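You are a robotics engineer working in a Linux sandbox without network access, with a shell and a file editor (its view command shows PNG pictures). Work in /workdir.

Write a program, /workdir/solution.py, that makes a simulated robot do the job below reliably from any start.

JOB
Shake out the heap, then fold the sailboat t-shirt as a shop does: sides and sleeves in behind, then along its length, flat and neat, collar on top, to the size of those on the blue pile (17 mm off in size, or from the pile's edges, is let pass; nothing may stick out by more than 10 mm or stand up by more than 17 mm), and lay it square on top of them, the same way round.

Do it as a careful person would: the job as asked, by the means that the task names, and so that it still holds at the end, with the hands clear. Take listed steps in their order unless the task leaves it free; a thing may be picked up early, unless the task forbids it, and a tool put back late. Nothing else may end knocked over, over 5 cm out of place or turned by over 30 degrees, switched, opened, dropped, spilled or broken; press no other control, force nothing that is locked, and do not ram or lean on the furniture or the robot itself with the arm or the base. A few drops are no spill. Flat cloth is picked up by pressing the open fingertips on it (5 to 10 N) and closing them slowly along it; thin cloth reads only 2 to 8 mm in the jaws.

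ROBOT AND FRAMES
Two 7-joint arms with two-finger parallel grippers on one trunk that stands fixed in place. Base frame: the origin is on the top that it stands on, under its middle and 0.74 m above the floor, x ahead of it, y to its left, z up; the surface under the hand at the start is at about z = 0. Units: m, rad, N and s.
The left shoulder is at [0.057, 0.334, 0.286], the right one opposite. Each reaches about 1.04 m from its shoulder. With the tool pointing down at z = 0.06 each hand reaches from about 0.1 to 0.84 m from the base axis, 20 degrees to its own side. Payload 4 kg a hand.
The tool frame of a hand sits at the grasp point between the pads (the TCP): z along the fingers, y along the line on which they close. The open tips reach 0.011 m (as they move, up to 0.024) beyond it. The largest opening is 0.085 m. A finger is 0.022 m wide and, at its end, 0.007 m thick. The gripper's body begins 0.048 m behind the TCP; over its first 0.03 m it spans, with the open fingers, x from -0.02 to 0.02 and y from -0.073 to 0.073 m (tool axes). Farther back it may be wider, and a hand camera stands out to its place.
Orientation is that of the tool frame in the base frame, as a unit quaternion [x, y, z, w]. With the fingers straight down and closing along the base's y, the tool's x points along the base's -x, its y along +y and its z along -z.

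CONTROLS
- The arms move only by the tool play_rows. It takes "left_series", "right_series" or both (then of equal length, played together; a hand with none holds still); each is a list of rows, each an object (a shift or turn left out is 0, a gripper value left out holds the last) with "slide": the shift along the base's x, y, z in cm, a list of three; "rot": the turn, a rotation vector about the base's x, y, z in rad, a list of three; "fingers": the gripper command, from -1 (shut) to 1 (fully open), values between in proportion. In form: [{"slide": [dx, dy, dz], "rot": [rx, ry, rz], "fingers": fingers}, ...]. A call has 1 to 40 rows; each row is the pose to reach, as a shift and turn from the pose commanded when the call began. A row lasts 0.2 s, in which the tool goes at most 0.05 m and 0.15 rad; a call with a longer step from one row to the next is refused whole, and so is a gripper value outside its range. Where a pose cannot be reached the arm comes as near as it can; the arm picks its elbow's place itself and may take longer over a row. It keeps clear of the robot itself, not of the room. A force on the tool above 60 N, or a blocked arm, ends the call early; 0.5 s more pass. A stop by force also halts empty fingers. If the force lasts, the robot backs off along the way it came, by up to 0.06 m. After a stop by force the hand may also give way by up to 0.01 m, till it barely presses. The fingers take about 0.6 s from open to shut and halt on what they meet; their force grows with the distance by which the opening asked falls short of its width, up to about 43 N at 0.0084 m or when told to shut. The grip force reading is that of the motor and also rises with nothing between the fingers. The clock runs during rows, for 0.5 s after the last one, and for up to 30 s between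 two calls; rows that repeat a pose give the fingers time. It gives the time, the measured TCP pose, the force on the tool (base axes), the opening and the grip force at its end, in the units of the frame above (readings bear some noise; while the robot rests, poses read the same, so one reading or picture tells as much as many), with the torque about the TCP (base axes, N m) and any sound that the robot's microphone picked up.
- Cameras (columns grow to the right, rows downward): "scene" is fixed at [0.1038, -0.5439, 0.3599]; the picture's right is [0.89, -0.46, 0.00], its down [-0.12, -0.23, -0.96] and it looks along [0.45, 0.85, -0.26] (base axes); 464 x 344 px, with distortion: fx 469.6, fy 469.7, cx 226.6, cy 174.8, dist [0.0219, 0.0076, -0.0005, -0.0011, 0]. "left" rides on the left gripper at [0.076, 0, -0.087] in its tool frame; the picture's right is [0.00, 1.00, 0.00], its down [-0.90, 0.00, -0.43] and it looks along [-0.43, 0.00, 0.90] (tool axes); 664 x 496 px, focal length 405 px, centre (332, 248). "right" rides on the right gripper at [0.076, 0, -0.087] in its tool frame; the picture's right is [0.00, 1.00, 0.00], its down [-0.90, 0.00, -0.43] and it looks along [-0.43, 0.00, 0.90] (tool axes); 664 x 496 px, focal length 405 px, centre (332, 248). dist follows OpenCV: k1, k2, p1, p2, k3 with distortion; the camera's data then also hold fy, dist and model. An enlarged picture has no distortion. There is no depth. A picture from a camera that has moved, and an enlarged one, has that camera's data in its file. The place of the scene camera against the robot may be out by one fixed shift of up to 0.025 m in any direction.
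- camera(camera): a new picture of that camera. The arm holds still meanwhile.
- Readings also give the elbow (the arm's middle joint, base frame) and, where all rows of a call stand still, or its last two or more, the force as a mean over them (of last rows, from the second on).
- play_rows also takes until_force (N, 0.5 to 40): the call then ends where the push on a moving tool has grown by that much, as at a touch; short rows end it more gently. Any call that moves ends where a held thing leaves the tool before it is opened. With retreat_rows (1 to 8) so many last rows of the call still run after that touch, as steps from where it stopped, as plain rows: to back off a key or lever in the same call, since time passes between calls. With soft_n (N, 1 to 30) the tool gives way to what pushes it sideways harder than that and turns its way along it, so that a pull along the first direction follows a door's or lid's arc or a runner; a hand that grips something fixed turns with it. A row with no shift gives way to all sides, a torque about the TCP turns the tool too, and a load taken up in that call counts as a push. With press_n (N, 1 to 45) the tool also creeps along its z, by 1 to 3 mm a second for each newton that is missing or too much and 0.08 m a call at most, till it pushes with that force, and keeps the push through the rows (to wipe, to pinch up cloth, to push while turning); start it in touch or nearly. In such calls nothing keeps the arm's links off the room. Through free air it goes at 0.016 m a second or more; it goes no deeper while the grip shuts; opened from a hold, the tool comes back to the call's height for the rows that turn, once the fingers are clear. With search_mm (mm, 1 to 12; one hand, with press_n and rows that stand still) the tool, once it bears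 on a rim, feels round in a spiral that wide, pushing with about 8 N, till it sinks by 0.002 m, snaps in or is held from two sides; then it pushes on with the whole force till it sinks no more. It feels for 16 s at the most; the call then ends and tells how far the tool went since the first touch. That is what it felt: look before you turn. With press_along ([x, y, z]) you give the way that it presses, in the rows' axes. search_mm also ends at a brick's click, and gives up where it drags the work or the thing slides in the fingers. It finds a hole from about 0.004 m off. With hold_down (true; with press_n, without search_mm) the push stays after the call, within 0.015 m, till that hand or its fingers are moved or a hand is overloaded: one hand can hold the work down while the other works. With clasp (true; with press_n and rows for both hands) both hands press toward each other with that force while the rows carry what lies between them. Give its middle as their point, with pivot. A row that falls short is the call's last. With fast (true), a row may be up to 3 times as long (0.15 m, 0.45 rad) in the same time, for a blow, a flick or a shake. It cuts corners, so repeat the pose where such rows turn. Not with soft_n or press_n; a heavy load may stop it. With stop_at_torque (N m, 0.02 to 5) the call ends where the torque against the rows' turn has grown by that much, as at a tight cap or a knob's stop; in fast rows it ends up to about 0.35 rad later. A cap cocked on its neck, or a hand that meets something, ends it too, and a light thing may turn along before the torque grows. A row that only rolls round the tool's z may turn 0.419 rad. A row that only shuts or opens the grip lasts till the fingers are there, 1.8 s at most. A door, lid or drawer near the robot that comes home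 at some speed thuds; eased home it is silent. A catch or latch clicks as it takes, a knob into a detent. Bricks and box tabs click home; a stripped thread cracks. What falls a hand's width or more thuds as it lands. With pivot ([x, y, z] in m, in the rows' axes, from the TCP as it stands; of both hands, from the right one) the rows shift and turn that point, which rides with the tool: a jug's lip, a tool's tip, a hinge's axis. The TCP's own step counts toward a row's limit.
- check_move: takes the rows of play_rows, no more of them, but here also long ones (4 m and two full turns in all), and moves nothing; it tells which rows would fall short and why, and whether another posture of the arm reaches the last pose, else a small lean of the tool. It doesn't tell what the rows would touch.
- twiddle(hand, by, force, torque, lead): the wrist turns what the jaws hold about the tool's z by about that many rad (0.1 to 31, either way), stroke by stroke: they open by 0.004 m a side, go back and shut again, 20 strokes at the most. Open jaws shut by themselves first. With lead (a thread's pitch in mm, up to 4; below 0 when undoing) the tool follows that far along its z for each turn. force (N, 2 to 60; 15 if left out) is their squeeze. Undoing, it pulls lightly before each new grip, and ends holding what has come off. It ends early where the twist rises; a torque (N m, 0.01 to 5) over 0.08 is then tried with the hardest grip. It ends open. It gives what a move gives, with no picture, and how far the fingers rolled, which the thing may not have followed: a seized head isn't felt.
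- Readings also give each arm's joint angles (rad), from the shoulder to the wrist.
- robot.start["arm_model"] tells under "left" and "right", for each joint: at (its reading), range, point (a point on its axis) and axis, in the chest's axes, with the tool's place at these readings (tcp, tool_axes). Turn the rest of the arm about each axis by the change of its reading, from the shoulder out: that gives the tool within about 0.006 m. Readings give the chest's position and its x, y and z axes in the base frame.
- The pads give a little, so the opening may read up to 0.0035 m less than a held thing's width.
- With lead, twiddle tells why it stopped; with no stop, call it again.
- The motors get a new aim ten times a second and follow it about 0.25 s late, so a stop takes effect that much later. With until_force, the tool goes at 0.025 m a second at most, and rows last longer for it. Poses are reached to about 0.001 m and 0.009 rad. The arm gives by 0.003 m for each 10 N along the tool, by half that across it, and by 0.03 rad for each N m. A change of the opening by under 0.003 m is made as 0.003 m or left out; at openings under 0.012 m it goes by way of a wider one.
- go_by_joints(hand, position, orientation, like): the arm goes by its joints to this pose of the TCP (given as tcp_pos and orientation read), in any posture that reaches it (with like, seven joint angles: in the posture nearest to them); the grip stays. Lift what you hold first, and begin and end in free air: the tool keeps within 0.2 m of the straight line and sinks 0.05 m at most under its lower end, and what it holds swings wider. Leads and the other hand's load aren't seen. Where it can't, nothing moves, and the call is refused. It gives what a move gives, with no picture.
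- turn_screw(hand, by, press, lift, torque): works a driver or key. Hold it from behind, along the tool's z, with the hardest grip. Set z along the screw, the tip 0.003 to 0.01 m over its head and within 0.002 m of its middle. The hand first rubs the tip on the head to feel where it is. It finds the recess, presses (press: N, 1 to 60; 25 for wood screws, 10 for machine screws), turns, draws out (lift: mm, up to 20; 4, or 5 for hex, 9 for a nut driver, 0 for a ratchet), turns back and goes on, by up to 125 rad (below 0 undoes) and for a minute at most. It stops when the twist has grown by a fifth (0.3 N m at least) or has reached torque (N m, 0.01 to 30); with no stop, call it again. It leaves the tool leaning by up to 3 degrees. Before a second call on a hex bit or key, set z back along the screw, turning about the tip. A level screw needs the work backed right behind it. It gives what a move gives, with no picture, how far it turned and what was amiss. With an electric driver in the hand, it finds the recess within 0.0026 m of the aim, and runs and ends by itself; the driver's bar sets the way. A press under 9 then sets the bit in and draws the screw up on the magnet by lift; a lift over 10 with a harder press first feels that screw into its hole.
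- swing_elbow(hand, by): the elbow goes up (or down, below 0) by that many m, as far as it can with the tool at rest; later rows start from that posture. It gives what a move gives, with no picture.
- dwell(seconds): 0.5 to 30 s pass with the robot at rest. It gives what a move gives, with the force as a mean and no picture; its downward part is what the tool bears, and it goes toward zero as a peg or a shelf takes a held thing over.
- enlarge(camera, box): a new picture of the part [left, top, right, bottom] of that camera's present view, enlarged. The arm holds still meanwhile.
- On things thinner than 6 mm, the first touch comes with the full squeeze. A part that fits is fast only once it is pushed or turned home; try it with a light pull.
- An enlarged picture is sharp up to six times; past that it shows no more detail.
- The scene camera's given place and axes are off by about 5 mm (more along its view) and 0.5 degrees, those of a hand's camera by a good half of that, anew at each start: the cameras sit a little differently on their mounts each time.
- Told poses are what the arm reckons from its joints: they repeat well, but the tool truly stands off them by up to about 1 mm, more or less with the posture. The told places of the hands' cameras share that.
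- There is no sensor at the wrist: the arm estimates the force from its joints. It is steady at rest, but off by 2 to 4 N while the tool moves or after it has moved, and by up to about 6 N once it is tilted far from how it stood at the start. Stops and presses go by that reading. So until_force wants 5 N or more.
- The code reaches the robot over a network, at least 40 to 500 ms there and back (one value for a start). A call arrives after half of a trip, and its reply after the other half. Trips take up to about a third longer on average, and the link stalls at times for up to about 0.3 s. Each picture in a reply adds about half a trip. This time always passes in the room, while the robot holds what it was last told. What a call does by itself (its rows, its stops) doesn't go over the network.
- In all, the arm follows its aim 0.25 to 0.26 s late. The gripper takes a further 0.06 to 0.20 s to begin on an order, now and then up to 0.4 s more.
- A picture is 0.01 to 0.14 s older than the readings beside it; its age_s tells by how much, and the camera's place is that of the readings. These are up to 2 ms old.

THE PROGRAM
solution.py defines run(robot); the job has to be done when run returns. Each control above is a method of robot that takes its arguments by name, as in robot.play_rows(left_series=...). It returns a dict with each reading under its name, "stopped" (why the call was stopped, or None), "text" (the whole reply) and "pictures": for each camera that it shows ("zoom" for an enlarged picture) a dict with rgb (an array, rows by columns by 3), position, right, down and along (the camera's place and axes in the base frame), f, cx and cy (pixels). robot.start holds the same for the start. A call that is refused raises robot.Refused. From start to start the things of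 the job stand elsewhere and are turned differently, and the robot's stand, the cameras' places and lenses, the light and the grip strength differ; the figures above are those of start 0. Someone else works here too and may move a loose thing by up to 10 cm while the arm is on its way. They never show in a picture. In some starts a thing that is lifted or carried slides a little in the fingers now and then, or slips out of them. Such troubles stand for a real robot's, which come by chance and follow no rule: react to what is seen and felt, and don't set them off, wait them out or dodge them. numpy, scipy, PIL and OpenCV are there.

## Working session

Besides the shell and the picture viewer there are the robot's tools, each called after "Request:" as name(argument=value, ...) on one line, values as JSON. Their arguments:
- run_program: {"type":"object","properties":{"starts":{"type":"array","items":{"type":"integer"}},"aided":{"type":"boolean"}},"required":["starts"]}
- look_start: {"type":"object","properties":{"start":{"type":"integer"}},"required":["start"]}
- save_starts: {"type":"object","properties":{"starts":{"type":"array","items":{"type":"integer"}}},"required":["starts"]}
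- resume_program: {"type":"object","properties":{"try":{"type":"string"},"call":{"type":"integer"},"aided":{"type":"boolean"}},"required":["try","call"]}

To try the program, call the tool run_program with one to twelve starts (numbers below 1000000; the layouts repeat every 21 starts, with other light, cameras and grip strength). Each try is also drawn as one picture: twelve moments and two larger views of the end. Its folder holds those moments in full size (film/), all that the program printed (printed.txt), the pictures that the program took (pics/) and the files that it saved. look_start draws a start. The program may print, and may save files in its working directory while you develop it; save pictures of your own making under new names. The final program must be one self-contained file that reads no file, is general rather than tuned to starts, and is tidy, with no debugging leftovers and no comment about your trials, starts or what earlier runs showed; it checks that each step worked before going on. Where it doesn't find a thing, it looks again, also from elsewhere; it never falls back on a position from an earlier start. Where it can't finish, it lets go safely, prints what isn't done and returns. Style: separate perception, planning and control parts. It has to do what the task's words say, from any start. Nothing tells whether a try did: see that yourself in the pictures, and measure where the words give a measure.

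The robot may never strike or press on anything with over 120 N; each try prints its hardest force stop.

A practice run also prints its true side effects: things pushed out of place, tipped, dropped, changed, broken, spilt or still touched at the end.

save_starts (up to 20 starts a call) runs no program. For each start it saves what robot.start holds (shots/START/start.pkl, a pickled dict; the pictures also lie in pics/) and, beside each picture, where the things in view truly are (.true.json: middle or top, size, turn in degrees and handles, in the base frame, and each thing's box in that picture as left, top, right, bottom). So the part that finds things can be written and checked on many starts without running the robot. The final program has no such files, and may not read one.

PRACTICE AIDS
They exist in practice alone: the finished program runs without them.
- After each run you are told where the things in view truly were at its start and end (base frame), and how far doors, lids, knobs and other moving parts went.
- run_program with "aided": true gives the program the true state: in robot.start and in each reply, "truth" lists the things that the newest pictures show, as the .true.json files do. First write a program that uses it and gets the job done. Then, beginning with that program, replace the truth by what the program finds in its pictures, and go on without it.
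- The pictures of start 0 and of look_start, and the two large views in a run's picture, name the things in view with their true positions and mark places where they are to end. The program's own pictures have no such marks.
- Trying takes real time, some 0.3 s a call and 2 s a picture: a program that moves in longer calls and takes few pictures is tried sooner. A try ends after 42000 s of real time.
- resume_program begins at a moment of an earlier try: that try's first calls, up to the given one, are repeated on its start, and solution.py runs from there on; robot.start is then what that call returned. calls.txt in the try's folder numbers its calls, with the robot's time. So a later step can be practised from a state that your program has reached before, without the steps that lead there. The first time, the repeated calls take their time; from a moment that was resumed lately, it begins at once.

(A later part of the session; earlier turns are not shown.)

```bash
cd /workdir; cat src/f_job.py
```

```text
# ----------------------------------------------------------------------------
# The job
# ----------------------------------------------------------------------------

SIDE_OUT, SIDE_IN = 0.012, 0.035  # how far a folded side may lie outside and inside the pile's width
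FOLD_TRIES = 2
FLAT_SHIRT_AREA = np.array([[0.19, -0.025], [0.275, 0.28], [0.2, 0.39], [0.06, 0.47]])


def square_round(points, margin):
    """The corners of a rectangle that holds the points with a margin."""
    centre, sides, degrees = cv2.minAreaRect(points.astype(np.float32))
    return Box(centre, np.radians(degrees), sides[1], sides[0]).corners(margin)


def sight_points(outline, z=0.0):
    return np.pad(dense(outline, 0.12), ((0, 0), (0, 1)), constant_values=z)


class Job:
    def __init__(self, robot):
        self.space = Space()
        self.arms = Arms(robot, self.space)
        self.table = self.site = self.cloth = self.home = None
        self.way_back = []
        self.lowest = 0.14

    def survey(self):
        """Finds the table, and returns views of all of it."""
        arms = self.arms
        sides = dict(zip(HANDS, (1, -1)))
        near = {hand: pose([0.40, 0.17 * side], 0.43, 0.0) for hand, side in sides.items()}
        far = {hand: pose([0.46, 0.17 * side], 0.44, -side * (np.pi - 0.15), [-0.2, 0.0]) for hand, side in sides.items()}
        views = []
        for station in (near, far):
            arms.travel(station, FULL_OPENING, 0.2)
            views += [arms.picture(hand) for hand in HANDS]
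        arms.wood = arms.wood or {hand: view.wood_colour() for hand, view in zip(HANDS, views)}
        if any(colour is None for colour in arms.wood.values()):
            raise Failure("the table was not found")
        for hand, view in zip(HANDS * 2, views):
            view.balance(arms.wood[hand])
        self.table = self.space.table = self.table or Table(views)
        return views

    def find_pile(self, views=()):
        """Measures the pile from above: where the views show it, else where it was, else wherever it is found."""
        for attempt in range(4):
            top = max((pile_top(view, 0.03)[0] for view in views), key=area_of, default=None)
            if top is None:
                outline = self.space.pile.corners(0.04)
            elif area_of(top) > 0.008:
                outline = square_round(outline_of(top), 0.045 + 0.02 * attempt)
            else:
                views = self.survey()
                continue
            views = self.arms.look_twice(sight_points(outline, 0.03), 0.38 + 0.03 * attempt, self.lowest)
            pile = fit_pile(views)
            if pile is not None:
                self.space.pile = pile
                return
        raise Failure("the pile was not found")

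    def whereabouts(self, cloths):
        """An outline round the shirt as it was seen; the whole table is searched if it was not."""
        if not any(cloth.found for cloth in cloths):
            cloths = [Cloth(view, self.table, self.space.pile) for view in self.survey()]
        cloth = max(cloths, key=lambda cloth: (cloth.found and cloth.whole, cloth.area))
        if not cloth.found:
            raise Failure("the shirt was not found")
        return square_round(cloth.outline, 0.03 if cloth.whole else 0.07)

    def see(self, outline, height=0.48, z=0.004, pair=False):
        """Looks at the shirt where it should lie, and again wherever that does not show all of it."""
        for _ in range(3):
            views = self.arms.look(sight_points(outline), height, pair, self.lowest)
            cloths = [Cloth(view, self.table, self.space.pile, z) for view in views]
            if all(cloth.whole for cloth in cloths):
                break
            outline = self.whereabouts(cloths)
        if not cloths[0].found:
            raise Failure("the shirt was not found")
        self.cloth = cloths[0]
        return cloths

    def approach(self, steps):
        """Brings the open hands above the grips of the best of the steps; gives it, its move, grips and pinch.

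        A way on which the arms fall short in mid-air is taken only if there is no other.
        """
        def hover(step, move, grips):
            pinch = {hand: step.pinch(grip, move[hand][0]) for hand, grip in grips.items()}
            self.arms.make_ready({hand: np.vstack([raised(touching(*grip, step.opening), 0.045), move[hand]])
                                  for hand, grip in pinch.items()}, step.opening, self.lowest)
            return step, move, grips, pinch

        makeshifts = []
        for way in ways_to_do(self.space, list(steps)):
            with contextlib.suppress(Blocked):
                ready = hover(*way)
                short = self.arms.shortfalls(way[1])
                if not short.any():
                    return ready
                if not short[0] and not short[-1]:
                    makeshifts.append((short.mean(), way))
        if not makeshifts:
            raise Blocked("the arms cannot make the move")
        return hover(*min(makeshifts, key=lambda makeshift: makeshift[0])[1])

    def has_moved(self, grips):
        """Whether the hands, above their grips, see the cloth elsewhere than it was."""
        changes = np.array([self.cloth.changes(self.arms.picture(hand).balance(self.arms.wood[hand]), grip.place)
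                            for hand, grip in grips.items()])
        return changes[:, 0].max() > 0.5 or changes[:, 1].min() > 0.7

    def perform(self, steps):
        """Pinches the cloth, follows the paths of the best of the steps and lets go; gives that step if it was done."""
        step, move, grips, pinch = self.approach(steps)
        if self.has_moved(grips):
            return None
        done = self.arms.catch(pinch, step.opening) and self.arms.carry(move, step.pace, step.shake)
        self.arms.release(move, 0.028 if done and not step.shake else 0.04)
        return step if done else None

    def insist(self, steps, outline, height, z):
        """Performs one of the steps that a function plans; where the cloth is not caught, looks and plans again."""
        for _ in range(3):
            if self.perform(steps()):
                return
            self.see(outline, height, z)
        raise Failure("the cloth could not be picked up")

    def shake_out(self, outline):
        """Takes the heap by its far ends, shakes it and lays it down; gives the outline within which it then lies."""
        self.lowest = 0.14
        grips = heap_grips(self.space, footprint(self.see(outline, 0.42, pair=True)))
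        step = self.perform(shake_outs(self.space, grips, self.site))
        return shaken_area(step) if step else square_round(self.cloth.outline, 0.05)

    def spread(self, outline):
        """Shakes the shirt out until it lies flat on its front, and gives its body."""
        outline = self.shake_out(outline)
        for _ in range(5):
            cloth, = self.see(outline)
            hem = find_hem(cloth)
            if hem is None:
                outline = self.shake_out(square_round(cloth.outline, 0.03))
                continue
            self.lowest = 0.08
            corners, up = hem
            body = fit_body(cloth, bearing(up))
            in_place = np.abs(body.corners() - self.site.corners()).max() < 0.06
            if in_place and not cloth.face_up and lies_flat(cloth, body):
                return body
            if self.perform(hem_lay(corners, up if cloth.face_up else -up, self.site, skews) for skews in SKEWS):
                outline = on_shirt(self.site, *mirrored(FLAT_SHIRT_AREA).T)
        raise Failure("the shirt would not lie flat")

    def fold_side(self, body, side, sleeve_z, area, height):
        """Folds one side and its sleeve in over the back, and brings in whatever then still sticks out."""
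        pile, flat_area = self.space.pile, on_shirt(body, *mirrored(FLAT_SHIRT_AREA).T)
        self.insist(lambda: side_folds(side_holds(self.cloth, body, side), body, side, pile, sleeve_z), flat_area, 0.48, 0.004)
        for tucks_left in (2, 1, 0):
            self.see(area, height, 0.008)
            if self.cloth.reaches(body, side, np.linspace(-0.19, 0.15, 18)).min() < pile.width / 2 - SIDE_IN:
                break
            if np.max(side * body.local(self.cloth.outline)[:, 0]) < pile.width / 2 + SIDE_OUT:
                return
            if tucks_left:
                self.perform(tucks(self.cloth, body, side, pile.width / 2 + CHEST_LINE))
        raise Failure("a side is not folded in")

    def fold_sides(self, body):
        """Folds both sides in, and gives the strip that is left."""
        self.fold_side(body, -1, 0.016, on_shirt(body, *mirrored(FLAT_SHIRT_AREA).T), 0.48)
        self.fold_side(body, 1, 0.022, Box(body.centre, body.angle, 0.26, 0.48).corners(), 0.4)
        return fit_box(self.cloth.mask, body.angle)

    def fold_length(self, strip):
        """Folds the collar end over the hem, and gives the packet."""
        self.insist(lambda: length_folds(shoulder_holds(self.cloth, strip), strip, self.space.pile), strip.corners(0.04), 0.4, 0.008)
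        self.find_pile()
        self.see(Box(strip.at(0.0, -0.15), strip.angle, 0.27, 0.32).corners(), 0.34, 0.016)
        packet = fit_box(self.cloth.mask, strip.angle + np.pi)
        pile = self.space.pile
        if not self.cloth.face_up or max(abs(packet.length - pile.length), abs(packet.width - pile.width)) > 0.024:
            raise Failure("the shirt is not folded to the size of the pile")
        return packet

    def inspect(self):
        pile = self.space.pile
        return Stack(self.arms.look_twice(sight_points(pile.corners(0.04), pile.height), 0.36, self.lowest), self.table, pile)

    def stack(self, packet):
        """Lays the packet on the pile, collar on top, and pats down what stands up."""
        self.lowest = self.space.pile.height + 0.08
        self.insist(lambda: stackings(fold_holds(self.cloth, packet), packet, self.space.pile), packet.corners(0.045), 0.34, 0.016)
        stack = self.inspect()
        bumps = stack.bumps(0.008)
        if bumps:
            move = self.space.fit(pats(bumps, stack.top + 0.005))[0][1]
            self.arms.make_ready(move, 0.02, self.lowest)
            self.arms.pat(move)
            stack = self.inspect()
        pile = self.space.pile
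        self.space.pile = Box(pile.centre, pile.angle, pile.width, pile.length, pile.height + STACKED)
        if stack.faults():
            raise Failure("the shirt is on the pile, but " + " and ".join(stack.faults()))

    def push_pile(self, goal):
        """Pushes the pile towards a place, along the one of its axes that leads nearest to it."""
        pile = self.space.pile
        shift = max((axis * (axis @ (goal - pile.centre)) for axis in (self.home.right, self.home.up)), key=np.linalg.norm)
        move = push(self.space, shift)[1]
        self.arms.make_ready(move, FULL_OPENING, max(self.lowest, pile.height + 0.05))
        self.arms.follow({hand: path[1:] for hand, path in move.items()}, 0.02, regardless=True)
        self.space.pile = pile.shifted(shift)

    def make_room(self, heap):
        """Chooses where to fold; where the pile leaves too little room, it is pushed aside for the time being."""
        self.home = self.space.pile
        route, self.site = choose_workplace(self.space, heap)
        for shift in route:
            self.way_back.insert(0, self.space.pile.centre)
            self.push_pile(self.space.pile.centre + shift)
            self.find_pile()
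        if route:
            self.site = choose_site(self.space)[1]

    def find_stack(self):
        """Measures where the pile is from the shirt that lies on it."""
        pile = self.space.pile
        view, = self.arms.look(sight_points(pile.corners(0.05), pile.height), 0.4, False, self.lowest)
        cloth = Cloth(view, self.table, self.home, self.home.height + 0.017)
        if not cloth.whole:
            raise Failure("the shirt was not seen on the pile")
        box = fit_box(cloth.mask, pile.angle)
        self.space.pile = Box(box.centre, box.angle, pile.width, pile.length, pile.height)

    def put_pile_back(self, measure):
        """Pushes the pile back the way it came, measuring its place with the function given."""
        way_back, self.way_back = self.way_back, []
        for goal in way_back + way_back[-1:] * 2:
            if np.linalg.norm(goal - self.space.pile.centre) > 0.025:
                self.push_pile(goal)
                measure()
        if way_back and np.linalg.norm(way_back[-1] - self.space.pile.centre) > 0.04:
            raise Failure("the pile is not back in its place")

    def fold(self, outline):
        """Shakes the shirt out and folds it, anew if a fold goes wrong; gives the packet."""
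        for tries_left in range(FOLD_TRIES - 1, -1, -1):
            body = self.spread(outline)
            try:
                return self.fold_length(self.fold_sides(body))
            except Failure as trouble:
                if not tries_left:
                    raise
                print(f"Starting again: {trouble}.")
                self.arms.let_go()
                outline = body.corners(0.06)

    def carry_out(self):
        views = self.survey()
        self.find_pile(views)
        cloths = [Cloth(view, self.table, self.space.pile) for view in views]
        outline = self.whereabouts(cloths)
        heap = footprint(cloths)
        self.make_room(outline_of(heap) if heap.any() else dense(outline))
        try:
            self.stack(self.fold(outline))
        except (Failure, self.arms.robot.Refused):
            self.arms.let_go()
            raise
        finally:
            self.put_pile_back(self.find_stack if self.space.pile.height > self.home.height + STACKED / 2 else self.find_pile)


def run(robot):
    job = Job(robot)
    try:
        job.carry_out()
        print("The shirt lies folded on the pile.")
    except (Failure, robot.Refused) as trouble:
        job.arms.let_go()
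        print(f"Not done: {trouble}.")
```

```bash
cd /workdir; cat src/d_plan.py
```

```text
# ----------------------------------------------------------------------------
# Planning: the steps
#
# Places on the shirt are (x, y): from its middle line, and up from its hem.
# ----------------------------------------------------------------------------

BODY_OUTLINE = np.array([[0.161, 0.0], [0.158, 0.25], [0.16, 0.37], [0.125, 0.398], [0.052, 0.437]])
SLEEVE_OUTLINE = np.array([[0.2, 0.25], [0.232, 0.32], [0.19, 0.365]])
ON_TABLE, LAID = 0.004, 0.012
LEVEL = np.zeros(2)
INSET = 0.024
SKEWS = sorted(itertools.product((0.0, 0.7, -0.7, 1.5), repeat=2), key=lambda skews: np.abs(skews).sum())
HEM_LINE, CHEST_LINE = -0.014, -0.0095  # fold lines against the pile's side, so that the chest covers the rest
SLEEVE_BELOW_COLLAR = 0.127
FALLS_SHORT = 0.058  # what the bend and the pinch take off a flap that is folded over
LENGTH = dict(skew=0.6, z=0.014, x=0.072, inset=0.034, lean=0.4, start_lean=0.1, opening=0.048)
STACK = dict(bite=0.018, opening=0.045, lean=0.3, skew=0.2, height=0.14, end_lean=0.4, x=0.066, z=0.018, beyond=0.009)


class Grip:
    """A pinch across the cloth's edge: where the fingers meet, and the direction that leads off the cloth."""

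    def __init__(self, place, outward, lean=0.0):
        self.place, self.outward = place, outward
        self.pose = pose(place, ON_TABLE, bearing(outward) + np.pi / 2, lean * outward)


class Step:
    """What the hands do from first touch to release; Space.fit decides which hand takes which path.

    A step with a shake has it at that knot of its paths, and its fingers close from both sides.
    Otherwise the inner finger stays where it is and the outer one comes to it, so the hand sweeps inwards.
    """

    def __init__(self, grips, paths, opening, pace, shake=None, drawback=0.0):
        self.grips, self.opening, self.pace, self.shake, self.drawback = grips, opening, pace, shake, drawback
        self.sweep = 0.05 if shake else 0.5
        self.paths = [path.copy() for path in paths]
        for grip, path in zip(grips, self.paths):
            path[0, :2] += self.sweep * opening * grip.outward

    def pinch(self, grip, start):
        """The pose in which a hand that starts as given has shut, and its shift for each metre that the jaws are open."""
        lean = abs(start[4:] @ grip.outward)
        return np.r_[grip.place, start[2:]], np.r_[self.sweep * np.cos(lean) * grip.outward, np.sin(lean) / 2, 0, 0, 0]


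def ranked(space, steps, wanted=1, limit=np.inf):
    """The best ways, below a limit, to do one of the steps: cost, step, move and each hand's grip."""
    found, known = [], {}
    for step in sorted(steps, key=lambda step: step.drawback):
        bound = found[wanted - 1][0] if len(found) >= wanted else limit
        if step.drawback > bound - 1:
            break
        found += [(cost + step.drawback, step, move, {hand: step.grips[k] for hand, k in order.items()})
                  for cost, move, order in space.fit(step.paths, wanted, bound - step.drawback, known)]
        found.sort(key=lambda option: option[0])
    return found[:wanted]


def least_cost(space, steps, limit):
    return min([limit] + [option[0] for option in ranked(space, steps, 1, limit)])


def ways_to_do(space, steps):
    """The ways to try in turn: the best ones, then those that keep more room."""
    for margin in (MARGIN, WIDE_MARGIN):
        options = ranked(space.but(margin=margin), steps, 4)
        yield from (option[1:] for option in options if option[0] < options[0][0] + 20)


def on_shirt(body, x, y):
    return body.at(x, y - body.length / 2)


def carry_over(grips, stations, half, final_turns=(0.0, 0.0), lift=0.08):
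    """Two paths that lift two grips and take them side by side through stations (middle, z, lean) of one direction.

    The first grip ends on the left of that direction; the fingers end closing along it, but for
    final_turns. The first station is knot 8.
    """
    first_middle, first_z, first_lean = stations[0]
    direction = unit(stations[-1][0] - first_middle)
    middle, span = (grips[0].place + grips[1].place) / 2, grips[0].place - grips[1].place
    turn = wrap(bearing(left_of(direction)) - bearing(span))
    paths = []
    for side, grip, final_turn in zip((1, -1), grips, final_turns):
        heading = grip.pose[3]
        change = turn + wrap(2 * (bearing(direction) + np.pi / 2 + final_turn - heading - turn)) / 2
        knots = [grip.pose, pose(grip.place, lift, heading, grip.pose[4:] / 2)]
        for share in np.arange(1, 7) / 7:
            apart = np.linalg.norm(span) / 2 * (1 - share) + half * share
            place = middle + share * (first_middle - middle) + side * apart * along(bearing(span) + share * turn)
            lean = share * first_lean + max(0.0, 0.5 - share) * grip.pose[4:]
            knots.append(pose(place, lift + (first_z - lift) * share ** 0.5, heading + share * change, lean))
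        knots += [pose(place + side * half * left_of(direction), z, heading + change, lean) for place, z, lean in stations]
        paths.append(np.array(knots))
    return paths


def lay_down(grips, half, end, direction, drop, opening, skews=(0.0, 0.0)):
    """Hangs the shirt from two grips, shakes it, and lays it down on a slope that ends at end."""
    run = drop + 0.02
    stations = [(end - 0.62 * run * direction, drop + 0.03, LEVEL)]
    stations += [(end - share * run * direction, LAID + share * (drop - LAID), LEVEL) for share in np.linspace(1, 0, 5)]
    return Step(grips, carry_over(grips, stations, half, skews), opening, 0.045, shake=8, drawback=3 * np.abs(skews).sum())


def hem_lay(corners, print_way, site, skews=(0.0, 0.0)):
    """Takes the shirt by the corners of its hem, so that the print faces print_way, and lays it face down on a site."""
    corners = sorted(corners, key=lambda corner: -corner @ left_of(print_way))
    across = unit(corners[0] - corners[1])
    grips = [Grip(corner, rotated(left_of(across), skew)) for corner, skew in zip(corners, skews)]
    return lay_down(grips, 0.153, on_shirt(site, 0.0, 0.026), -site.up, 0.44, 0.04, skews)


def fold_over(grip, end, end_z, direction, lean=0.4):
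    """A path that goes up and down at about 45 degrees, so that the flap does not pull at the rest."""
    share = np.linspace(0, 1, 7)
    start_z, span = grip.pose[2], end - grip.place
    z = start_z + share * (end_z - start_z) + 0.88 * np.linalg.norm(span) * np.minimum(share, 1 - share)
    leans = np.outer(np.clip(1.25 * share, 0, 1), lean * direction - grip.pose[4:]) + grip.pose[4:]
    skew = wrap(bearing(grip.outward) - bearing(-direction))
    return np.column_stack([grip.place + np.outer(share, span), z, grip.pose[3] - 2 * skew * share, leans])


def side_holds(cloth, body, side):
    """Where to take a side of the shirt: at the corner of the hem, and at the sleeve."""
    out = side * body.right
    hem = cloth.inside_edge(on_shirt(body, side * 0.13, 0.06), -body.up, 0.013)
    reach = min(side * body.local(cloth.inside_edge(hem - 0.03 * out, out, 0.0))[0], body.width / 2)
    sleeve = cloth.inside_edge(on_shirt(body, 0.0, body.length - SLEEVE_BELOW_COLLAR), out, INSET)
    return body.at(side * (reach - INSET), body.local(hem)[1]), sleeve


def side_folds(holds, body, side, pile, sleeve_z=0.018):
    """Ways to fold one side in over the back; for want of room a grip may be askew or farther in."""
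    def variants(hold, farther, skews, line, end_z):
        for (shift, drawback), skew in itertools.product(((LEVEL, 0.0), (farther, 5.0)), skews):
            grip = Grip(hold + shift, rotated(side * body.right, side * skew))
            x, y = body.local(grip.place)
            end = body.at(side * (pile.width + 2 * line) - x, y)
            yield grip, fold_over(grip, end, end_z, -side * body.right), drawback + 3 * abs(skew)

    for pair in itertools.product(variants(holds[0], 0.045 * body.up, (0.0, -0.6), HEM_LINE, LAID),
                                  variants(holds[1], -0.025 * side * body.right, (0.0, 0.6, -0.6), CHEST_LINE, sleeve_z)):
        grips, paths, drawbacks = zip(*pair)
        yield Step(grips, paths, 0.036, 0.025, drawback=sum(drawbacks))


def tucks(cloth, body, side, half):
    """Ways to bring in the part of a folded side that lies farthest beyond half the width."""
    tip = corner_of(cloth, side * body.right, 0.0)
    excess = side * body.local(tip)[0] - half
    for skew in (0.0, 0.6, -0.6):
        grip = Grip(spot_near(cloth.mask, tip, 0.02), rotated(side * body.right, skew))
        end = grip.place - max(2 * (excess - 0.02), excess) * side * body.right
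        yield Step([grip], [fold_over(grip, end, 0.018, -side * body.right)], 0.036, 0.02, drawback=3 * abs(skew))


def shoulder_holds(cloth, strip):
    """Where to take the shoulders when both sides are folded in."""
    right, left = (cloth.reaches(strip, side, [strip.length / 2 - 0.07])[0] for side in (1, -1))
    return [cloth.inside_edge(strip.at((right - left) / 2 + side * LENGTH["x"], 0.0), strip.up, LENGTH["inset"]) for side in (1, -1)]


def length_folds(holds, strip, pile):
    """Ways to fold the collar end over the hem, so that it is as long as the pile."""
    line = strip.length / 2 - pile.length - FALLS_SHORT / 2
    for drawback, skew in ((0.0, LENGTH["skew"]), (2.0, 0.3), (5.0, 0.9), (6.0, 0.0)):
        grips = [Grip(place, rotated(strip.up, -side * skew), LENGTH["start_lean"]) for place, side in zip(holds, (1, -1))]
        x, y = strip.local(np.array(holds)).T
        ends = strip.at(x - x.mean() / 2, 2 * line - y)
        yield Step(grips, [fold_over(grip, end, LENGTH["z"], -strip.up, LENGTH["lean"]) for grip, end in zip(grips, ends)], LENGTH["opening"], 0.03,
                   drawback=drawback)


def fold_holds(cloth, packet):
    """Where to take the folded shirt: at the fold."""
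    return [cloth.inside_edge(packet.at(side * STACK["x"], 0.0), -packet.up, STACK["bite"]) for side in (1, -1)]


def stackings(holds, packet, pile):
    """Ways to lift the packet by its fold and draw it onto the pile, on an arc over the pile's collar end."""
    brink = pile.at(0.0, pile.length / 2)
    ends = pile.at(*(packet.local(np.array(holds)) - [0.0, STACK["beyond"]]).T)
    far = (brink - ends.mean(0)) @ pile.up
    share = np.linspace(0, 1, 6)
    angles = (1 - share) * np.pi / 2 + share * STACK["z"] / far
    radii = (1 - share) * (STACK["height"] - pile.height) + share * far
    for drawback, skew, lean in ((0.0, STACK["skew"], 1.0), (2.0, 0.55, 1.0), (4.0, 0.2, 0.3)):
        grips = [Grip(place, rotated(-packet.up, side * skew), lean * STACK["lean"]) for place, side in zip(holds, (1, -1))]
        tilt = -lean * STACK["end_lean"] * pile.up
        stations = [(brink + 0.05 * pile.up, STACK["height"], tilt / 2)]
        stations += [(brink - radius * np.cos(angle) * pile.up, pile.height + radius * np.sin(angle), tilt * (1 + part) / 2)
                     for angle, radius, part in zip(angles, radii, share)]
        paths = carry_over(grips, stations, STACK["x"], (skew, -skew), STACK["height"] / 2)
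        for path, end in zip(paths, ends):
            path[2:, :2] += np.outer(np.minimum(np.arange(1, len(path) - 1) / 7, 1), end - path[-1, :2])
        yield Step(grips, paths, STACK["opening"], 0.03, drawback=drawback)


# ----------------------------------------------------------------------------
# Planning: where on the table to work
# ----------------------------------------------------------------------------

def dense(polygon, spacing=0.04):
    return np.concatenate([np.linspace(a, b, int(np.linalg.norm(b - a) / spacing) + 2)[:-1]
                           for a, b in zip(polygon, np.roll(polygon, -1, 0))])


def mirrored(half):
    return np.vstack([half, (half * [-1, 1])[::-1]])


# Outlines round the flat shirt's middle, each with the clearance it wants and the cost of each metre lacking.
FLAT_SHIRT = [(dense(mirrored(BODY_OUTLINE)) - [0.0, SHIRT_LENGTH / 2], 0.025, 600),
              (mirrored(SLEEVE_OUTLINE) - [0.0, SHIRT_LENGTH / 2], 0.015, 300)]
ROOMY = 32.0  # a site that costs no more is good enough
STACKED = 0.036  # what the folded shirt adds to the pile's height


def clearance(space, xy):
    """How far points on the table are from its edges, the walls, the pile and the robot."""
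    posts = (np.linalg.norm(xy[..., None, :] - POSTS[:, :2], axis=-1) - POSTS[:, 2]).min(-1)
    return np.min([space.pile.distance(xy) - 0.011, space.table.inside(xy), space.from_walls(xy) - 0.01,
                   posts - 0.02, xy[..., 0] - 0.08], axis=0)


def clear_places(space, shapes, angle, most):
    """A few places, well apart, for the origin of shapes (points, clearance wanted, weight), each with its cost."""
    grid = np.mgrid[0.1:0.85:0.01, -0.6:0.6:0.01].reshape(2, -1).T
    grid = grid[clearance(space, grid) > 0.08]
    frame, cost = Box(LEVEL, angle, 0, 0), np.linalg.norm(grid - [0.45, 0.0], axis=1)
    for points, wanted, weight in shapes:
        cost += weight * np.clip(wanted - clearance(space, grid[:, None] + frame.at(*points.T)).min(1), 0, None)
    places = []
    for k in np.argsort(cost):
        if len(places) == most or cost[k] > cost.min() + 6:
            break
        if all(np.linalg.norm(grid[k] - place) > 0.03 for _, place in places):
            places.append((cost[k], grid[k]))
    return places


def site_tasks(body, pile):
    """The steps to choose from for laying the shirt on a site, for each fold there, and for taking it to the pile."""
    lay = hem_lay([on_shirt(body, side * 0.153, 0.008) for side in (1, -1)], -body.up, body)
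    lay.paths = [path[lay.shake:] for path in lay.paths]
    packet = Box(on_shirt(body, 0.0, 0.085), body.angle + np.pi, pile.width, pile.length)
    return [[lay], length_folds([on_shirt(body, side * 0.072, 0.39) for side in (1, -1)], body, pile),
            *(side_folds([on_shirt(body, side * x, y) for x, y in ((0.137, 0.013), (0.19, 0.315))], body, side, pile)
              for side in (1, -1)),
            stackings([packet.at(side * 0.066, -0.097) for side in (1, -1)], packet, pile)]


def effort(space, tasks, limit):
    """How awkward the tasks are for the arms; the count stops at limit."""
    total = 0.0
    for steps in tasks:
        if total < limit:
            total += least_cost(space.but(margin=SITE_MARGIN), steps, limit - total)
    return total


def choose_site(space, least=np.inf, degrees=10, places=4):
    """The cost and the Box of the best place to fold the shirt; no Box if none costs less than least."""
    sites = [(cost, Box(place, angle, SHIRT_WIDTH, SHIRT_LENGTH)) for angle in np.radians(np.arange(0, 360, degrees))
             for cost, place in clear_places(space, FLAT_SHIRT, angle, places)]
    best = None
    for cost, site in sorted(sites, key=lambda item: item[0]):
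        if cost + 8 > least:
            break
        cost += effort(space, site_tasks(site, space.pile), least - cost)
        if cost < least - 0.01:
            least, best = cost, site
    return least, best


def push(space, shift):
    """The best way to push the pile along one of its axes with one open hand: its cost and the move."""
    way = unit(shift)
    touch = space.pile.centre - (np.max((space.pile.corners() - space.pile.centre) @ way) + 0.008) * way
    high, low = space.pile.height + 0.045, -0.005
    places = [(touch - 0.03 * way, high), (touch - 0.03 * way, low), (touch + shift / 2, low), (touch + shift, low),
              (touch + shift - 0.02 * way, low), (touch + shift - 0.02 * way, high)]
    options = []
    for hand, lean in itertools.product(HANDS, (0.3, 0.15, 0.0, 0.5)):
        paths = np.array([[pose(place, z, bearing(way) + halves * np.pi, -lean * way) for place, z in places]
                          for halves in range(-2, 3)])
        room = np.minimum(space.room(hand, paths[:, :2].reshape(-1, 6))[0].reshape(-1, 2).min(1),
                          space.but(pile=None).room(hand, paths[:, 2:].reshape(-1, 6))[0].reshape(-1, 4).min(1))
        options.append((shortage(room.max()) + 200 * max(0.0, 0.025 - room.max()) + 8 * abs(lean - 0.3),
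                        {hand: paths[room.argmax()]}))
    return min(options, key=lambda option: option[0])


def detours(space, heap):
    """Routes of one or two pushes that take the pile aside, past the heap, and later bring it back: cost and shifts."""
    home, steps = space.pile, np.arange(-6, 7) * 0.05
    legs = {}

    def leg_cost(start, shift):
        pile, moved, way = home.shifted(start), home.shifted(start + shift), unit(shift)
        overhang = max(0.0, -space.table.inside(moved.corners()).min())
        if (overhang > 0.05 or space.from_walls(moved.corners()).min() < 0.03 or moved.distance(heap).min() < 0.01
                or (moved.distance(POSTS[:, :2]) - POSTS[:, 2]).min() < 0.025):
            return np.inf
        on_heap = pile.shifted(-0.05 * way).distance(heap).min() < 0
        moved.height += STACKED
        return (2 + 10 * np.linalg.norm(shift) + 100 * overhang + 4 * on_heap + push(space.but(pile=pile), shift)[0]
                + push(space.but(pile=moved), -shift)[0])

    for first, second in ((home.right, home.up), (home.up, home.right)):
        for a in steps[steps != 0]:
            cost = leg_cost(LEVEL, a * first)
            for b in steps if cost < 25 else ():
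                route = [a * first, b * second] if b else [a * first]
                key = tuple(np.round(sum(route), 3))
                total = cost + (leg_cost(*route) if b else 0.0)
                if total < legs.get(key, (30,))[0]:
                    legs[key] = total, route
    return list(legs.values())


def choose_workplace(space, heap):
    """The pushes that make room by taking the pile aside (none if there is room enough), and the site for folding."""
    least, site = choose_site(space)
    route = []
    if least < ROOMY:
        return route, site
    for cost, shifts in sorted(detours(space, heap), key=lambda detour: detour[0]):
        total, box = choose_site(space.but(pile=space.pile.shifted(sum(shifts))), least - cost, 20, 3)
        if box:
            least, site, route = cost + total, box, shifts
    return route, choose_site(space.but(pile=space.pile.shifted(sum(route))))[1] if route else site


def heap_grips(space, mask):
    """Grips on the two far ends of a heap, where the sleeves tend to lie; first the slimmer end."""
    cloth = points_of(mask)
    ends = sorted(far_ends(mask), key=lambda end: np.sum(np.linalg.norm(cloth - end, axis=1) < 0.05))
    across, lifts = left_of(unit(ends[1] - ends[0])), []
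    for skews in SKEWS:
        grips = [Grip(spot_near(mask, end, 0.018), rotated(across, skew)) for end, skew in zip(ends, skews)]
        paths = [np.array([grip.pose, raised(grip.pose, 0.08)]) for grip in grips]
        lifts.append(Step(grips, paths, 0.0, 0.0, drawback=2 * np.abs(skews).sum()))
    return ranked(space, lifts)[0][1].grips


def shake_outs(space, grips, site):
    """Ways to shake the heap out and lay it down, so that its hem can then be taken to the site."""
    shapes = [(dense(mirrored(np.array([[0.18, -0.27], [0.17, -0.08], [0.22, -0.04], [0.22, 0.02]]))), 0.025, 500)]
    now = bearing(grips[0].place - grips[1].place) - np.pi / 2
    for turn in np.radians(np.arange(-150, 151, 15)):
        way = along(now + turn)
        for cost, end in clear_places(space, shapes, now + turn, 3):
            step = lay_down(grips, 0.195, end, way, 0.30, 0.055)
            following = hem_lay([end - 0.235 * way + side * 0.15 * left_of(way) for side in (1, -1)], -way, site)
            step.drawback = cost + 0.3 * abs(turn) + least_cost(space, [following], 60)
            yield step


def shaken_area(step):
    """The outline within which the shirt lies after it has been shaken out."""
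    left, right = (path[-1, :2] for path in step.paths)
    way = -left_of(unit(left - right))
    return Box((left + right) / 2 - 0.12 * way, bearing(way), 0.46, 0.36).corners()


def pats(places, height):
    """Paths that bring the fingertips down on one or two places."""
    heading = bearing(places[-1] - places[0])
    return [np.array([pose(place, height + rise, heading) for rise in (0.04, 0.0)]) for place in places]
```

```bash
cd /workdir; cat src/c_space.py
```

```text
# ----------------------------------------------------------------------------
# Planning: free space, ways through it, and places to look from
#
# A path is an array of poses; a move is a dict of equally long paths by hand.
# ----------------------------------------------------------------------------

POSTS = np.array([[0.06, 0.33, 0.055, 0.34], [0.06, -0.33, 0.055, 0.34], [-0.01, 0.0, 0.05, 0.9]])  # x, y, radius, top
UNSEEN_WALLS = np.array([[1.0, 0.0, 0.53], [0.0, 1.0, 0.52], [0.0, -1.0, 0.52]])  # allowed for until the table is known
MARGIN, SITE_MARGIN, WIDE_MARGIN = 0.012, 0.02, 0.035
EXTRA_LEANS = np.array([np.zeros(2)] + [r * along(a) for r in (0.2, 0.4, 0.6, 0.85) for a in np.arange(8) * np.pi / 4])
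BASELINE = 0.11
SIGHT_TILT = 0.26  # from the fingers to the middle of what the hand camera sees past them


def raised(poses, dz):
    return poses + np.array([0, 0, dz, 0, 0, 0])


def turned(poses, angle):
    return poses + np.array([0, 0, 0, angle, 0, 0])


def in_steps(move, step, turn):
    """The move cut into rows no longer than step (m) and turn (rad), and each row's place along the old paths."""
    counts = 1
    for path in move.values():
        change = np.diff(path, axis=0)
        angles = np.abs(change[:, 3]) + np.linalg.norm(change[:, 4:], axis=1)
        lengths = np.linalg.norm(change[:, :3], axis=1) + TCP_TO_TIP * np.linalg.norm(change[:, 4:], axis=1)
        counts = np.maximum(counts, np.ceil(np.maximum(lengths / step, angles / turn)).astype(int))
    places = np.concatenate([k + np.arange(1, n + 1) / n for k, n in enumerate(counts)])
    knots = np.arange(len(counts) + 1)
    return {hand: np.column_stack([np.interp(places, knots, column) for column in np.transpose(path)])
            for hand, path in move.items()}, places


def arm_gap(one, other):
    """The room between two arms' balls, pose by pose."""
    (a, a_radii), (b, b_radii) = one, other
    return (np.linalg.norm(a[:, :, None] - b[:, None], axis=-1) - a_radii[:, None] - b_radii).min((1, 2))


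def shortage(room):
    """The cost of having next to no room."""
    return 1500 * max(0.0, 0.003 - room)


class Space:
    """Tells how much room the arms have among the table, the walls, the pile and the robot itself."""

    def __init__(self):
        self.table = None
        self.pile = None
        self.margin = MARGIN

    def but(self, **changes):
        """A copy with another pile or margin."""
        other = copy.copy(self)
        vars(other).update(changes)
        return other

    def from_walls(self, xy):
        walls = self.table.walls if self.table else UNSEEN_WALLS
        return np.min(walls[:, 2] - xy[..., :2] @ walls[:, :2].T, axis=-1, initial=1.0)

    def room(self, hand, poses):
        """Room to spare at each pose (negative where it won't do), and the arm's balls."""
        arm = Postures(hand, poses)
        centres, radii = arm.balls()
        n = len(HAND_BALLS)
        beside = np.linalg.norm(centres[:, :n, None, :2] - POSTS[:, :2], axis=-1) - POSTS[:, 2]
        posts = np.maximum(beside, centres[:, :n, None, 2] - POSTS[:, 3]).min(-1) - radii[:n]
        walls = self.from_walls(centres) - radii
        room = [arm.slack, posts.min(1), (centres[:, 3:n, 2] - radii[3:n]).min(1) + 0.01,
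                walls[:, :n].min(1) + 0.005, walls[:, n + 2:].min(1) - 0.06]
        if self.table is not None:
            room.append(self.table.inside(centres[:, :n]).min(1) + 0.08)
        if self.pile is not None:
            apart = np.maximum(self.pile.distance(centres[:, 1:n]) - 0.01, centres[:, 1:n, 2] - self.pile.height)
            room.append((apart - radii[1:n]).min(1) + 0.01)
        return np.min(room, axis=0), (centres, radii)

    def pair_room(self, pairs):
        """Room to spare with both hands at each pair of poses."""
        (left, left_balls), (right, right_balls) = (self.room(hand, pairs[:, k]) for k, hand in enumerate(HANDS))
        return np.min([left, right, arm_gap(left_balls, right_balls)], axis=0)

    def leaned(self, hand, path, beside=None):
        """The path leant as little as gives the arm room (beside another arm's balls): cost, path, room, balls."""
        count, kinds = len(path), len(EXTRA_LEANS)
        extra = np.tile(EXTRA_LEANS, (count, 1, 1))
        extra[0] = np.outer(np.linspace(-0.6, 0.6, kinds), along(path[0, 3]))  # both fingertips have to touch
        options = path[:, None] + np.pad(extra, ((0, 0), (0, 0), (4, 0)))
        room, (centres, radii) = self.room(hand, options.reshape(-1, 6))
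        if beside is not None:
            room = np.minimum(room, arm_gap((centres, radii), (np.repeat(beside[0], kinds, 0), beside[1])))
        room = room.reshape(count, kinds)
        low = np.clip(1.3 - path[:, 2:3] / 0.15, 0.2, 1.0)
        cost = 300 * np.clip(self.margin - room, 0, None) + 2 * low * (extra ** 2).sum(-1)
        total, back = cost[0], []
        for k in range(1, count):
            ways = total[:, None] + 2 * ((extra[k - 1][:, None] - extra[k]) ** 2).sum(-1)
            back.append(ways.argmin(0))
            total = ways.min(0) + cost[k]
        picks = [int(total.argmin())]
        for step in back[::-1]:
            picks.insert(0, step[picks[0]])
        chosen = np.arange(count), picks
        return total.min(), options[chosen], room[chosen].min(), (centres.reshape(count, kinds, -1, 3)[chosen], radii)

    def ways_round(self, hand, path):
        """The path with the gripper put round either way (it grips alike after a half turn), leant to fit."""
        roll = Postures(hand, path).roll
        middle = np.round(-(roll.max() + roll.min()) / 2 / np.pi)
        options = []
        for halves in (middle - 1, middle, middle + 1):
            farthest = np.abs(roll + halves * np.pi).max()
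            if farthest < 3.7 or halves == middle:
                plain = turned(path, halves * np.pi)
                cost, *rest = self.leaned(hand, plain)
                options.append((cost + 0.05 * farthest, *rest, plain))
        return options

    def fit(self, paths, wanted=1, limit=np.inf, known=None):
        """The best ways to give one or two paths to the hands: cost, move, and which path each hand takes.

        Pairs that cannot cost less than limit are left out; known keeps the work on single paths between calls.
        """
        known = {} if known is None else known

        def ways(hand, path):
            key = hand, path.tobytes()
            known[key] = known.get(key) or self.ways_round(hand, path)
            return known[key]

        if len(paths) == 1:
            found = [(cost + shortage(room), {hand: path}, {hand: 0})
                     for hand in HANDS for cost, path, room, _, _ in ways(hand, paths[0])]
            return sorted(found, key=lambda item: item[0])[:wanted]
        pairs = [(pair[0][0] + pair[1][0] + shortage(min(pair[0][2], pair[1][2])), pair, order) for order in ((0, 1), (1, 0))
                 for pair in itertools.product(*(ways(hand, paths[k]) for hand, k in zip(HANDS, order)))]
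        found = []
        for least, pair, order in sorted(pairs, key=lambda item: item[0]):
            if least >= (found[wanted - 1][0] if len(found) >= wanted else limit):
                break
            fits = [option[:4] for option in pair]
            if arm_gap(fits[0][3], fits[1][3]).min() < self.margin:
                for k in (0, 1, 0):
                    fits[k] = self.leaned(HANDS[k], pair[k][4], fits[1 - k][3])
            move = {hand: fitted[1] for hand, fitted in zip(HANDS, fits)}
            rows, _ = in_steps({hand: np.vstack([path[0], path]) for hand, path in move.items()}, 0.04, 0.2)
            room = self.pair_room(np.stack([rows[hand] for hand in HANDS], 1)).min()
            crossed = np.max(move["right"][:, 1] - move["left"][:, 1])
            cost = fits[0][0] + fits[1][0] + shortage(room) + 30 * max(0.0, crossed - 0.03)
            found = sorted(found + [(cost, move, dict(zip(HANDS, order)))], key=lambda item: item[0])
        return found[:wanted]

    def parks(self, hand):
        """Poses in which a hand waits, the one farthest from the other arm first."""
        side = 1 if hand == "left" else -1
        poses = np.array([pose(SHOULDER[hand][:2] + reach * along(side * a), 0.17, side * a)
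                          for a in (0.6, 0.2, -0.2, -0.6, -1.0) for reach in (0.41, 0.34)])
        room = self.room(hand, poses)[0]
        return poses[room >= min(0.01, room.max())]

    def aside(self, move, now):
        """The pose of a hand that has no part in a move, out of the other arm's way."""
        if len(move) == 2:
            return {}
        (busy, path), = move.items()
        hand = OTHER[busy]
        options = np.array([now[hand], *self.parks(hand)][int(now[hand][2] < 0.15):])
        gaps = [arm_gap(Postures(hand, option).balls(), Postures(busy, path).balls()).min() for option in options]
        return {hand: options[np.argmax(np.minimum(gaps, 0.08))]}

    def way(self, start, goal, margin, seed):
        """A list of pairs of poses by which both empty hands get from one pair to another, or None.

        Where the straight way is blocked, trees of free ways are grown from both ends until they meet.
        """
        ends = np.array([start, goal])
        tightness = self.pair_room(ends) - 0.004

        def distance(a, b):
            return np.abs((a - b) * [1, 1, 1, 0.15, 0.25, 0.25]).max((-1, -2))

        def advance(a, b):
            rows = np.linspace(a, b, int(distance(a, b) / 0.02) + 2)
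            needed = np.minimum(tightness + 0.05 * distance(rows[:, None], ends), margin).min(1)
            blocked = np.flatnonzero(self.pair_room(rows) < needed)
            return rows[max(blocked[0] - 2, 0)] if len(blocked) else b

        def grow(tree, target):
            branch = tree[int(np.argmin(distance(np.array([branch[-1] for branch in tree]), target)))]
            tree.append(branch + [advance(branch[-1], target)])
            return tree[-1]

        random = np.random.default_rng(seed)
        trees, target = ([[start]], [[goal]]), goal
        for attempt in range(1500):
            first = grow(trees[attempt % 2], target)
            second = grow(trees[1 - attempt % 2], first[-1])
            if second[-1] is first[-1]:
                break
            target = start + random.random((2, 1)).round() * (goal - start)
            moved = random.random((2, 1)) < 0.7
            target = target + moved * random.normal(0, [0.15, 0.15, 0.12, 0.7, 0.25, 0.25], (2, 6))
            target[:, 2] = np.maximum(target[:, 2], ends[:, :, 2].min())
        else:
            return None
        route = (first + second[-2::-1])[::-1 if attempt % 2 else 1]
        for _ in range(2):
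            route = [p for a, b in zip(route, route[1:]) for p in np.linspace(a, b, 4)[:-1]] + route[-1:]
            short, k = route[:1], 0
            while k < len(route) - 1:
                k = next((n for n in range(len(route) - 1, k + 1, -1) if advance(route[k], route[n]) is route[n]), k + 1)
                short.append(route[k])
            route = short
        return route

    def step_aside(self, poses, hand):
        """A pose a short way beside a hand's, from which its camera gets a second view."""
        options = [{**poses, hand: poses[hand] + np.r_[BASELINE * along(poses[hand][3] + angle), 0, 0, 0, 0]}
                   for angle in (np.pi / 2, -np.pi / 2, 0.0, np.pi)]
        room = self.pair_room(np.array([[option[name] for name in HANDS] for option in options]))
        return options[np.argmax(room.clip(max=0.02))][hand]

    def lookouts(self, hand, points, now, height):
        """Poses from which the hand's camera sees the points, best first, with the camera's places."""
        target = (points.min(0) + points.max(0)) / 2
        offsets = [np.zeros(2)] + [r * along(a) for r in (0.1, 0.2, 0.3, 0.42) for a in np.arange(8) * np.pi / 4]
        grid = np.array([[*(target[:2] + offset), height + rise, heading] for offset in offsets
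                         for rise in (0.0, 0.06, 0.12, 0.18) for heading in np.arange(-6, 6) * np.pi / 6])
        place = grid[:, :3]
        aim = target - place
        slant = np.arctan2(np.linalg.norm(aim[:, :2], axis=1), -aim[:, 2])
        lean = -SIGHT_TILT * along(grid[:, 3]).T - aim[:, :2] * (slant / (np.linalg.norm(aim[:, :2], axis=1) + 1e-9))[:, None]
        poses = np.column_stack([grid, lean])
        tcp, axes = tool_frames(poses)
        poses[:, :3] += place - (tcp + axes @ CAMERA_PLACE)
        poses[:, 3] -= 2 * np.pi * np.round(Postures(hand, poses).roll / (2 * np.pi))
        room, (centres, radii) = self.room(hand, poses)
        rays = (points[None] - place[:, None]) @ axes @ CAMERA_AXES.T
        x, y = rays[..., 0] / rays[..., 2], rays[..., 1] / rays[..., 2]
        missed = 1 - ((np.abs(x) < 0.76) & (y > -0.57) & clear_of_fingers(x * 1.05, y + 0.02)).mean(1)
        cost = (10 * missed + (missed > 0) + slant + 1.5 * (place[:, 2] - height) + 0.04 * np.abs(poses[:, 3] - now[3])
                + 0.1 * np.linalg.norm(poses[:, 4:], axis=1) - 0.5 * place[:, 1] * SHOULDER[hand][1] - 5 * room.clip(max=0.03))
        order = [k for k in np.argsort(cost) if room[k] > 0.012]
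        return [(cost[k], poses[k], place[k], (centres[k:k + 1], radii)) for k in order]

    def viewpoints(self, points, now, height, pair):
        """Poses for both hands to look at the points, and the hands that look (two, apart, if pair), best first."""
        def hides(place, balls):
            centres, radii = balls[0][0], balls[1]
            rays = points - place
            share = np.clip((centres - place) @ rays.T / (rays ** 2).sum(1), 0, 1)
            distance = np.linalg.norm(place + share[..., None] * rays - centres[:, None], axis=-1)
            return (distance < radii[:, None] + 0.015).any()

        lookouts = {hand: self.lookouts(hand, points, now[hand], height) for hand in HANDS}
        ranked = sorted(((item, hand) for hand in HANDS for item in lookouts[hand][:40]), key=lambda e: e[0][0])
        for (_, first, place, balls), hand in ranked:
            other = OTHER[hand]
            if pair:
                for _, second, there, its_balls in lookouts[other][:250]:
                    if (np.linalg.norm(there[:2] - place[:2]) > 0.19 and arm_gap(balls, its_balls)[0] > 0.06
                            and not hides(place, its_balls) and not hides(there, balls)):
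                        return {hand: first, other: second}, [hand, other]
            else:
                for rest in (now[other], *self.parks(other)):
                    its_balls = Postures(other, rest).balls()
                    if rest[2] > 0.15 and arm_gap(balls, its_balls)[0] > 0.14 and not hides(place, its_balls):
                        return {hand: first, other: rest}, [hand]
        raise Failure("no place to look from was found")
```

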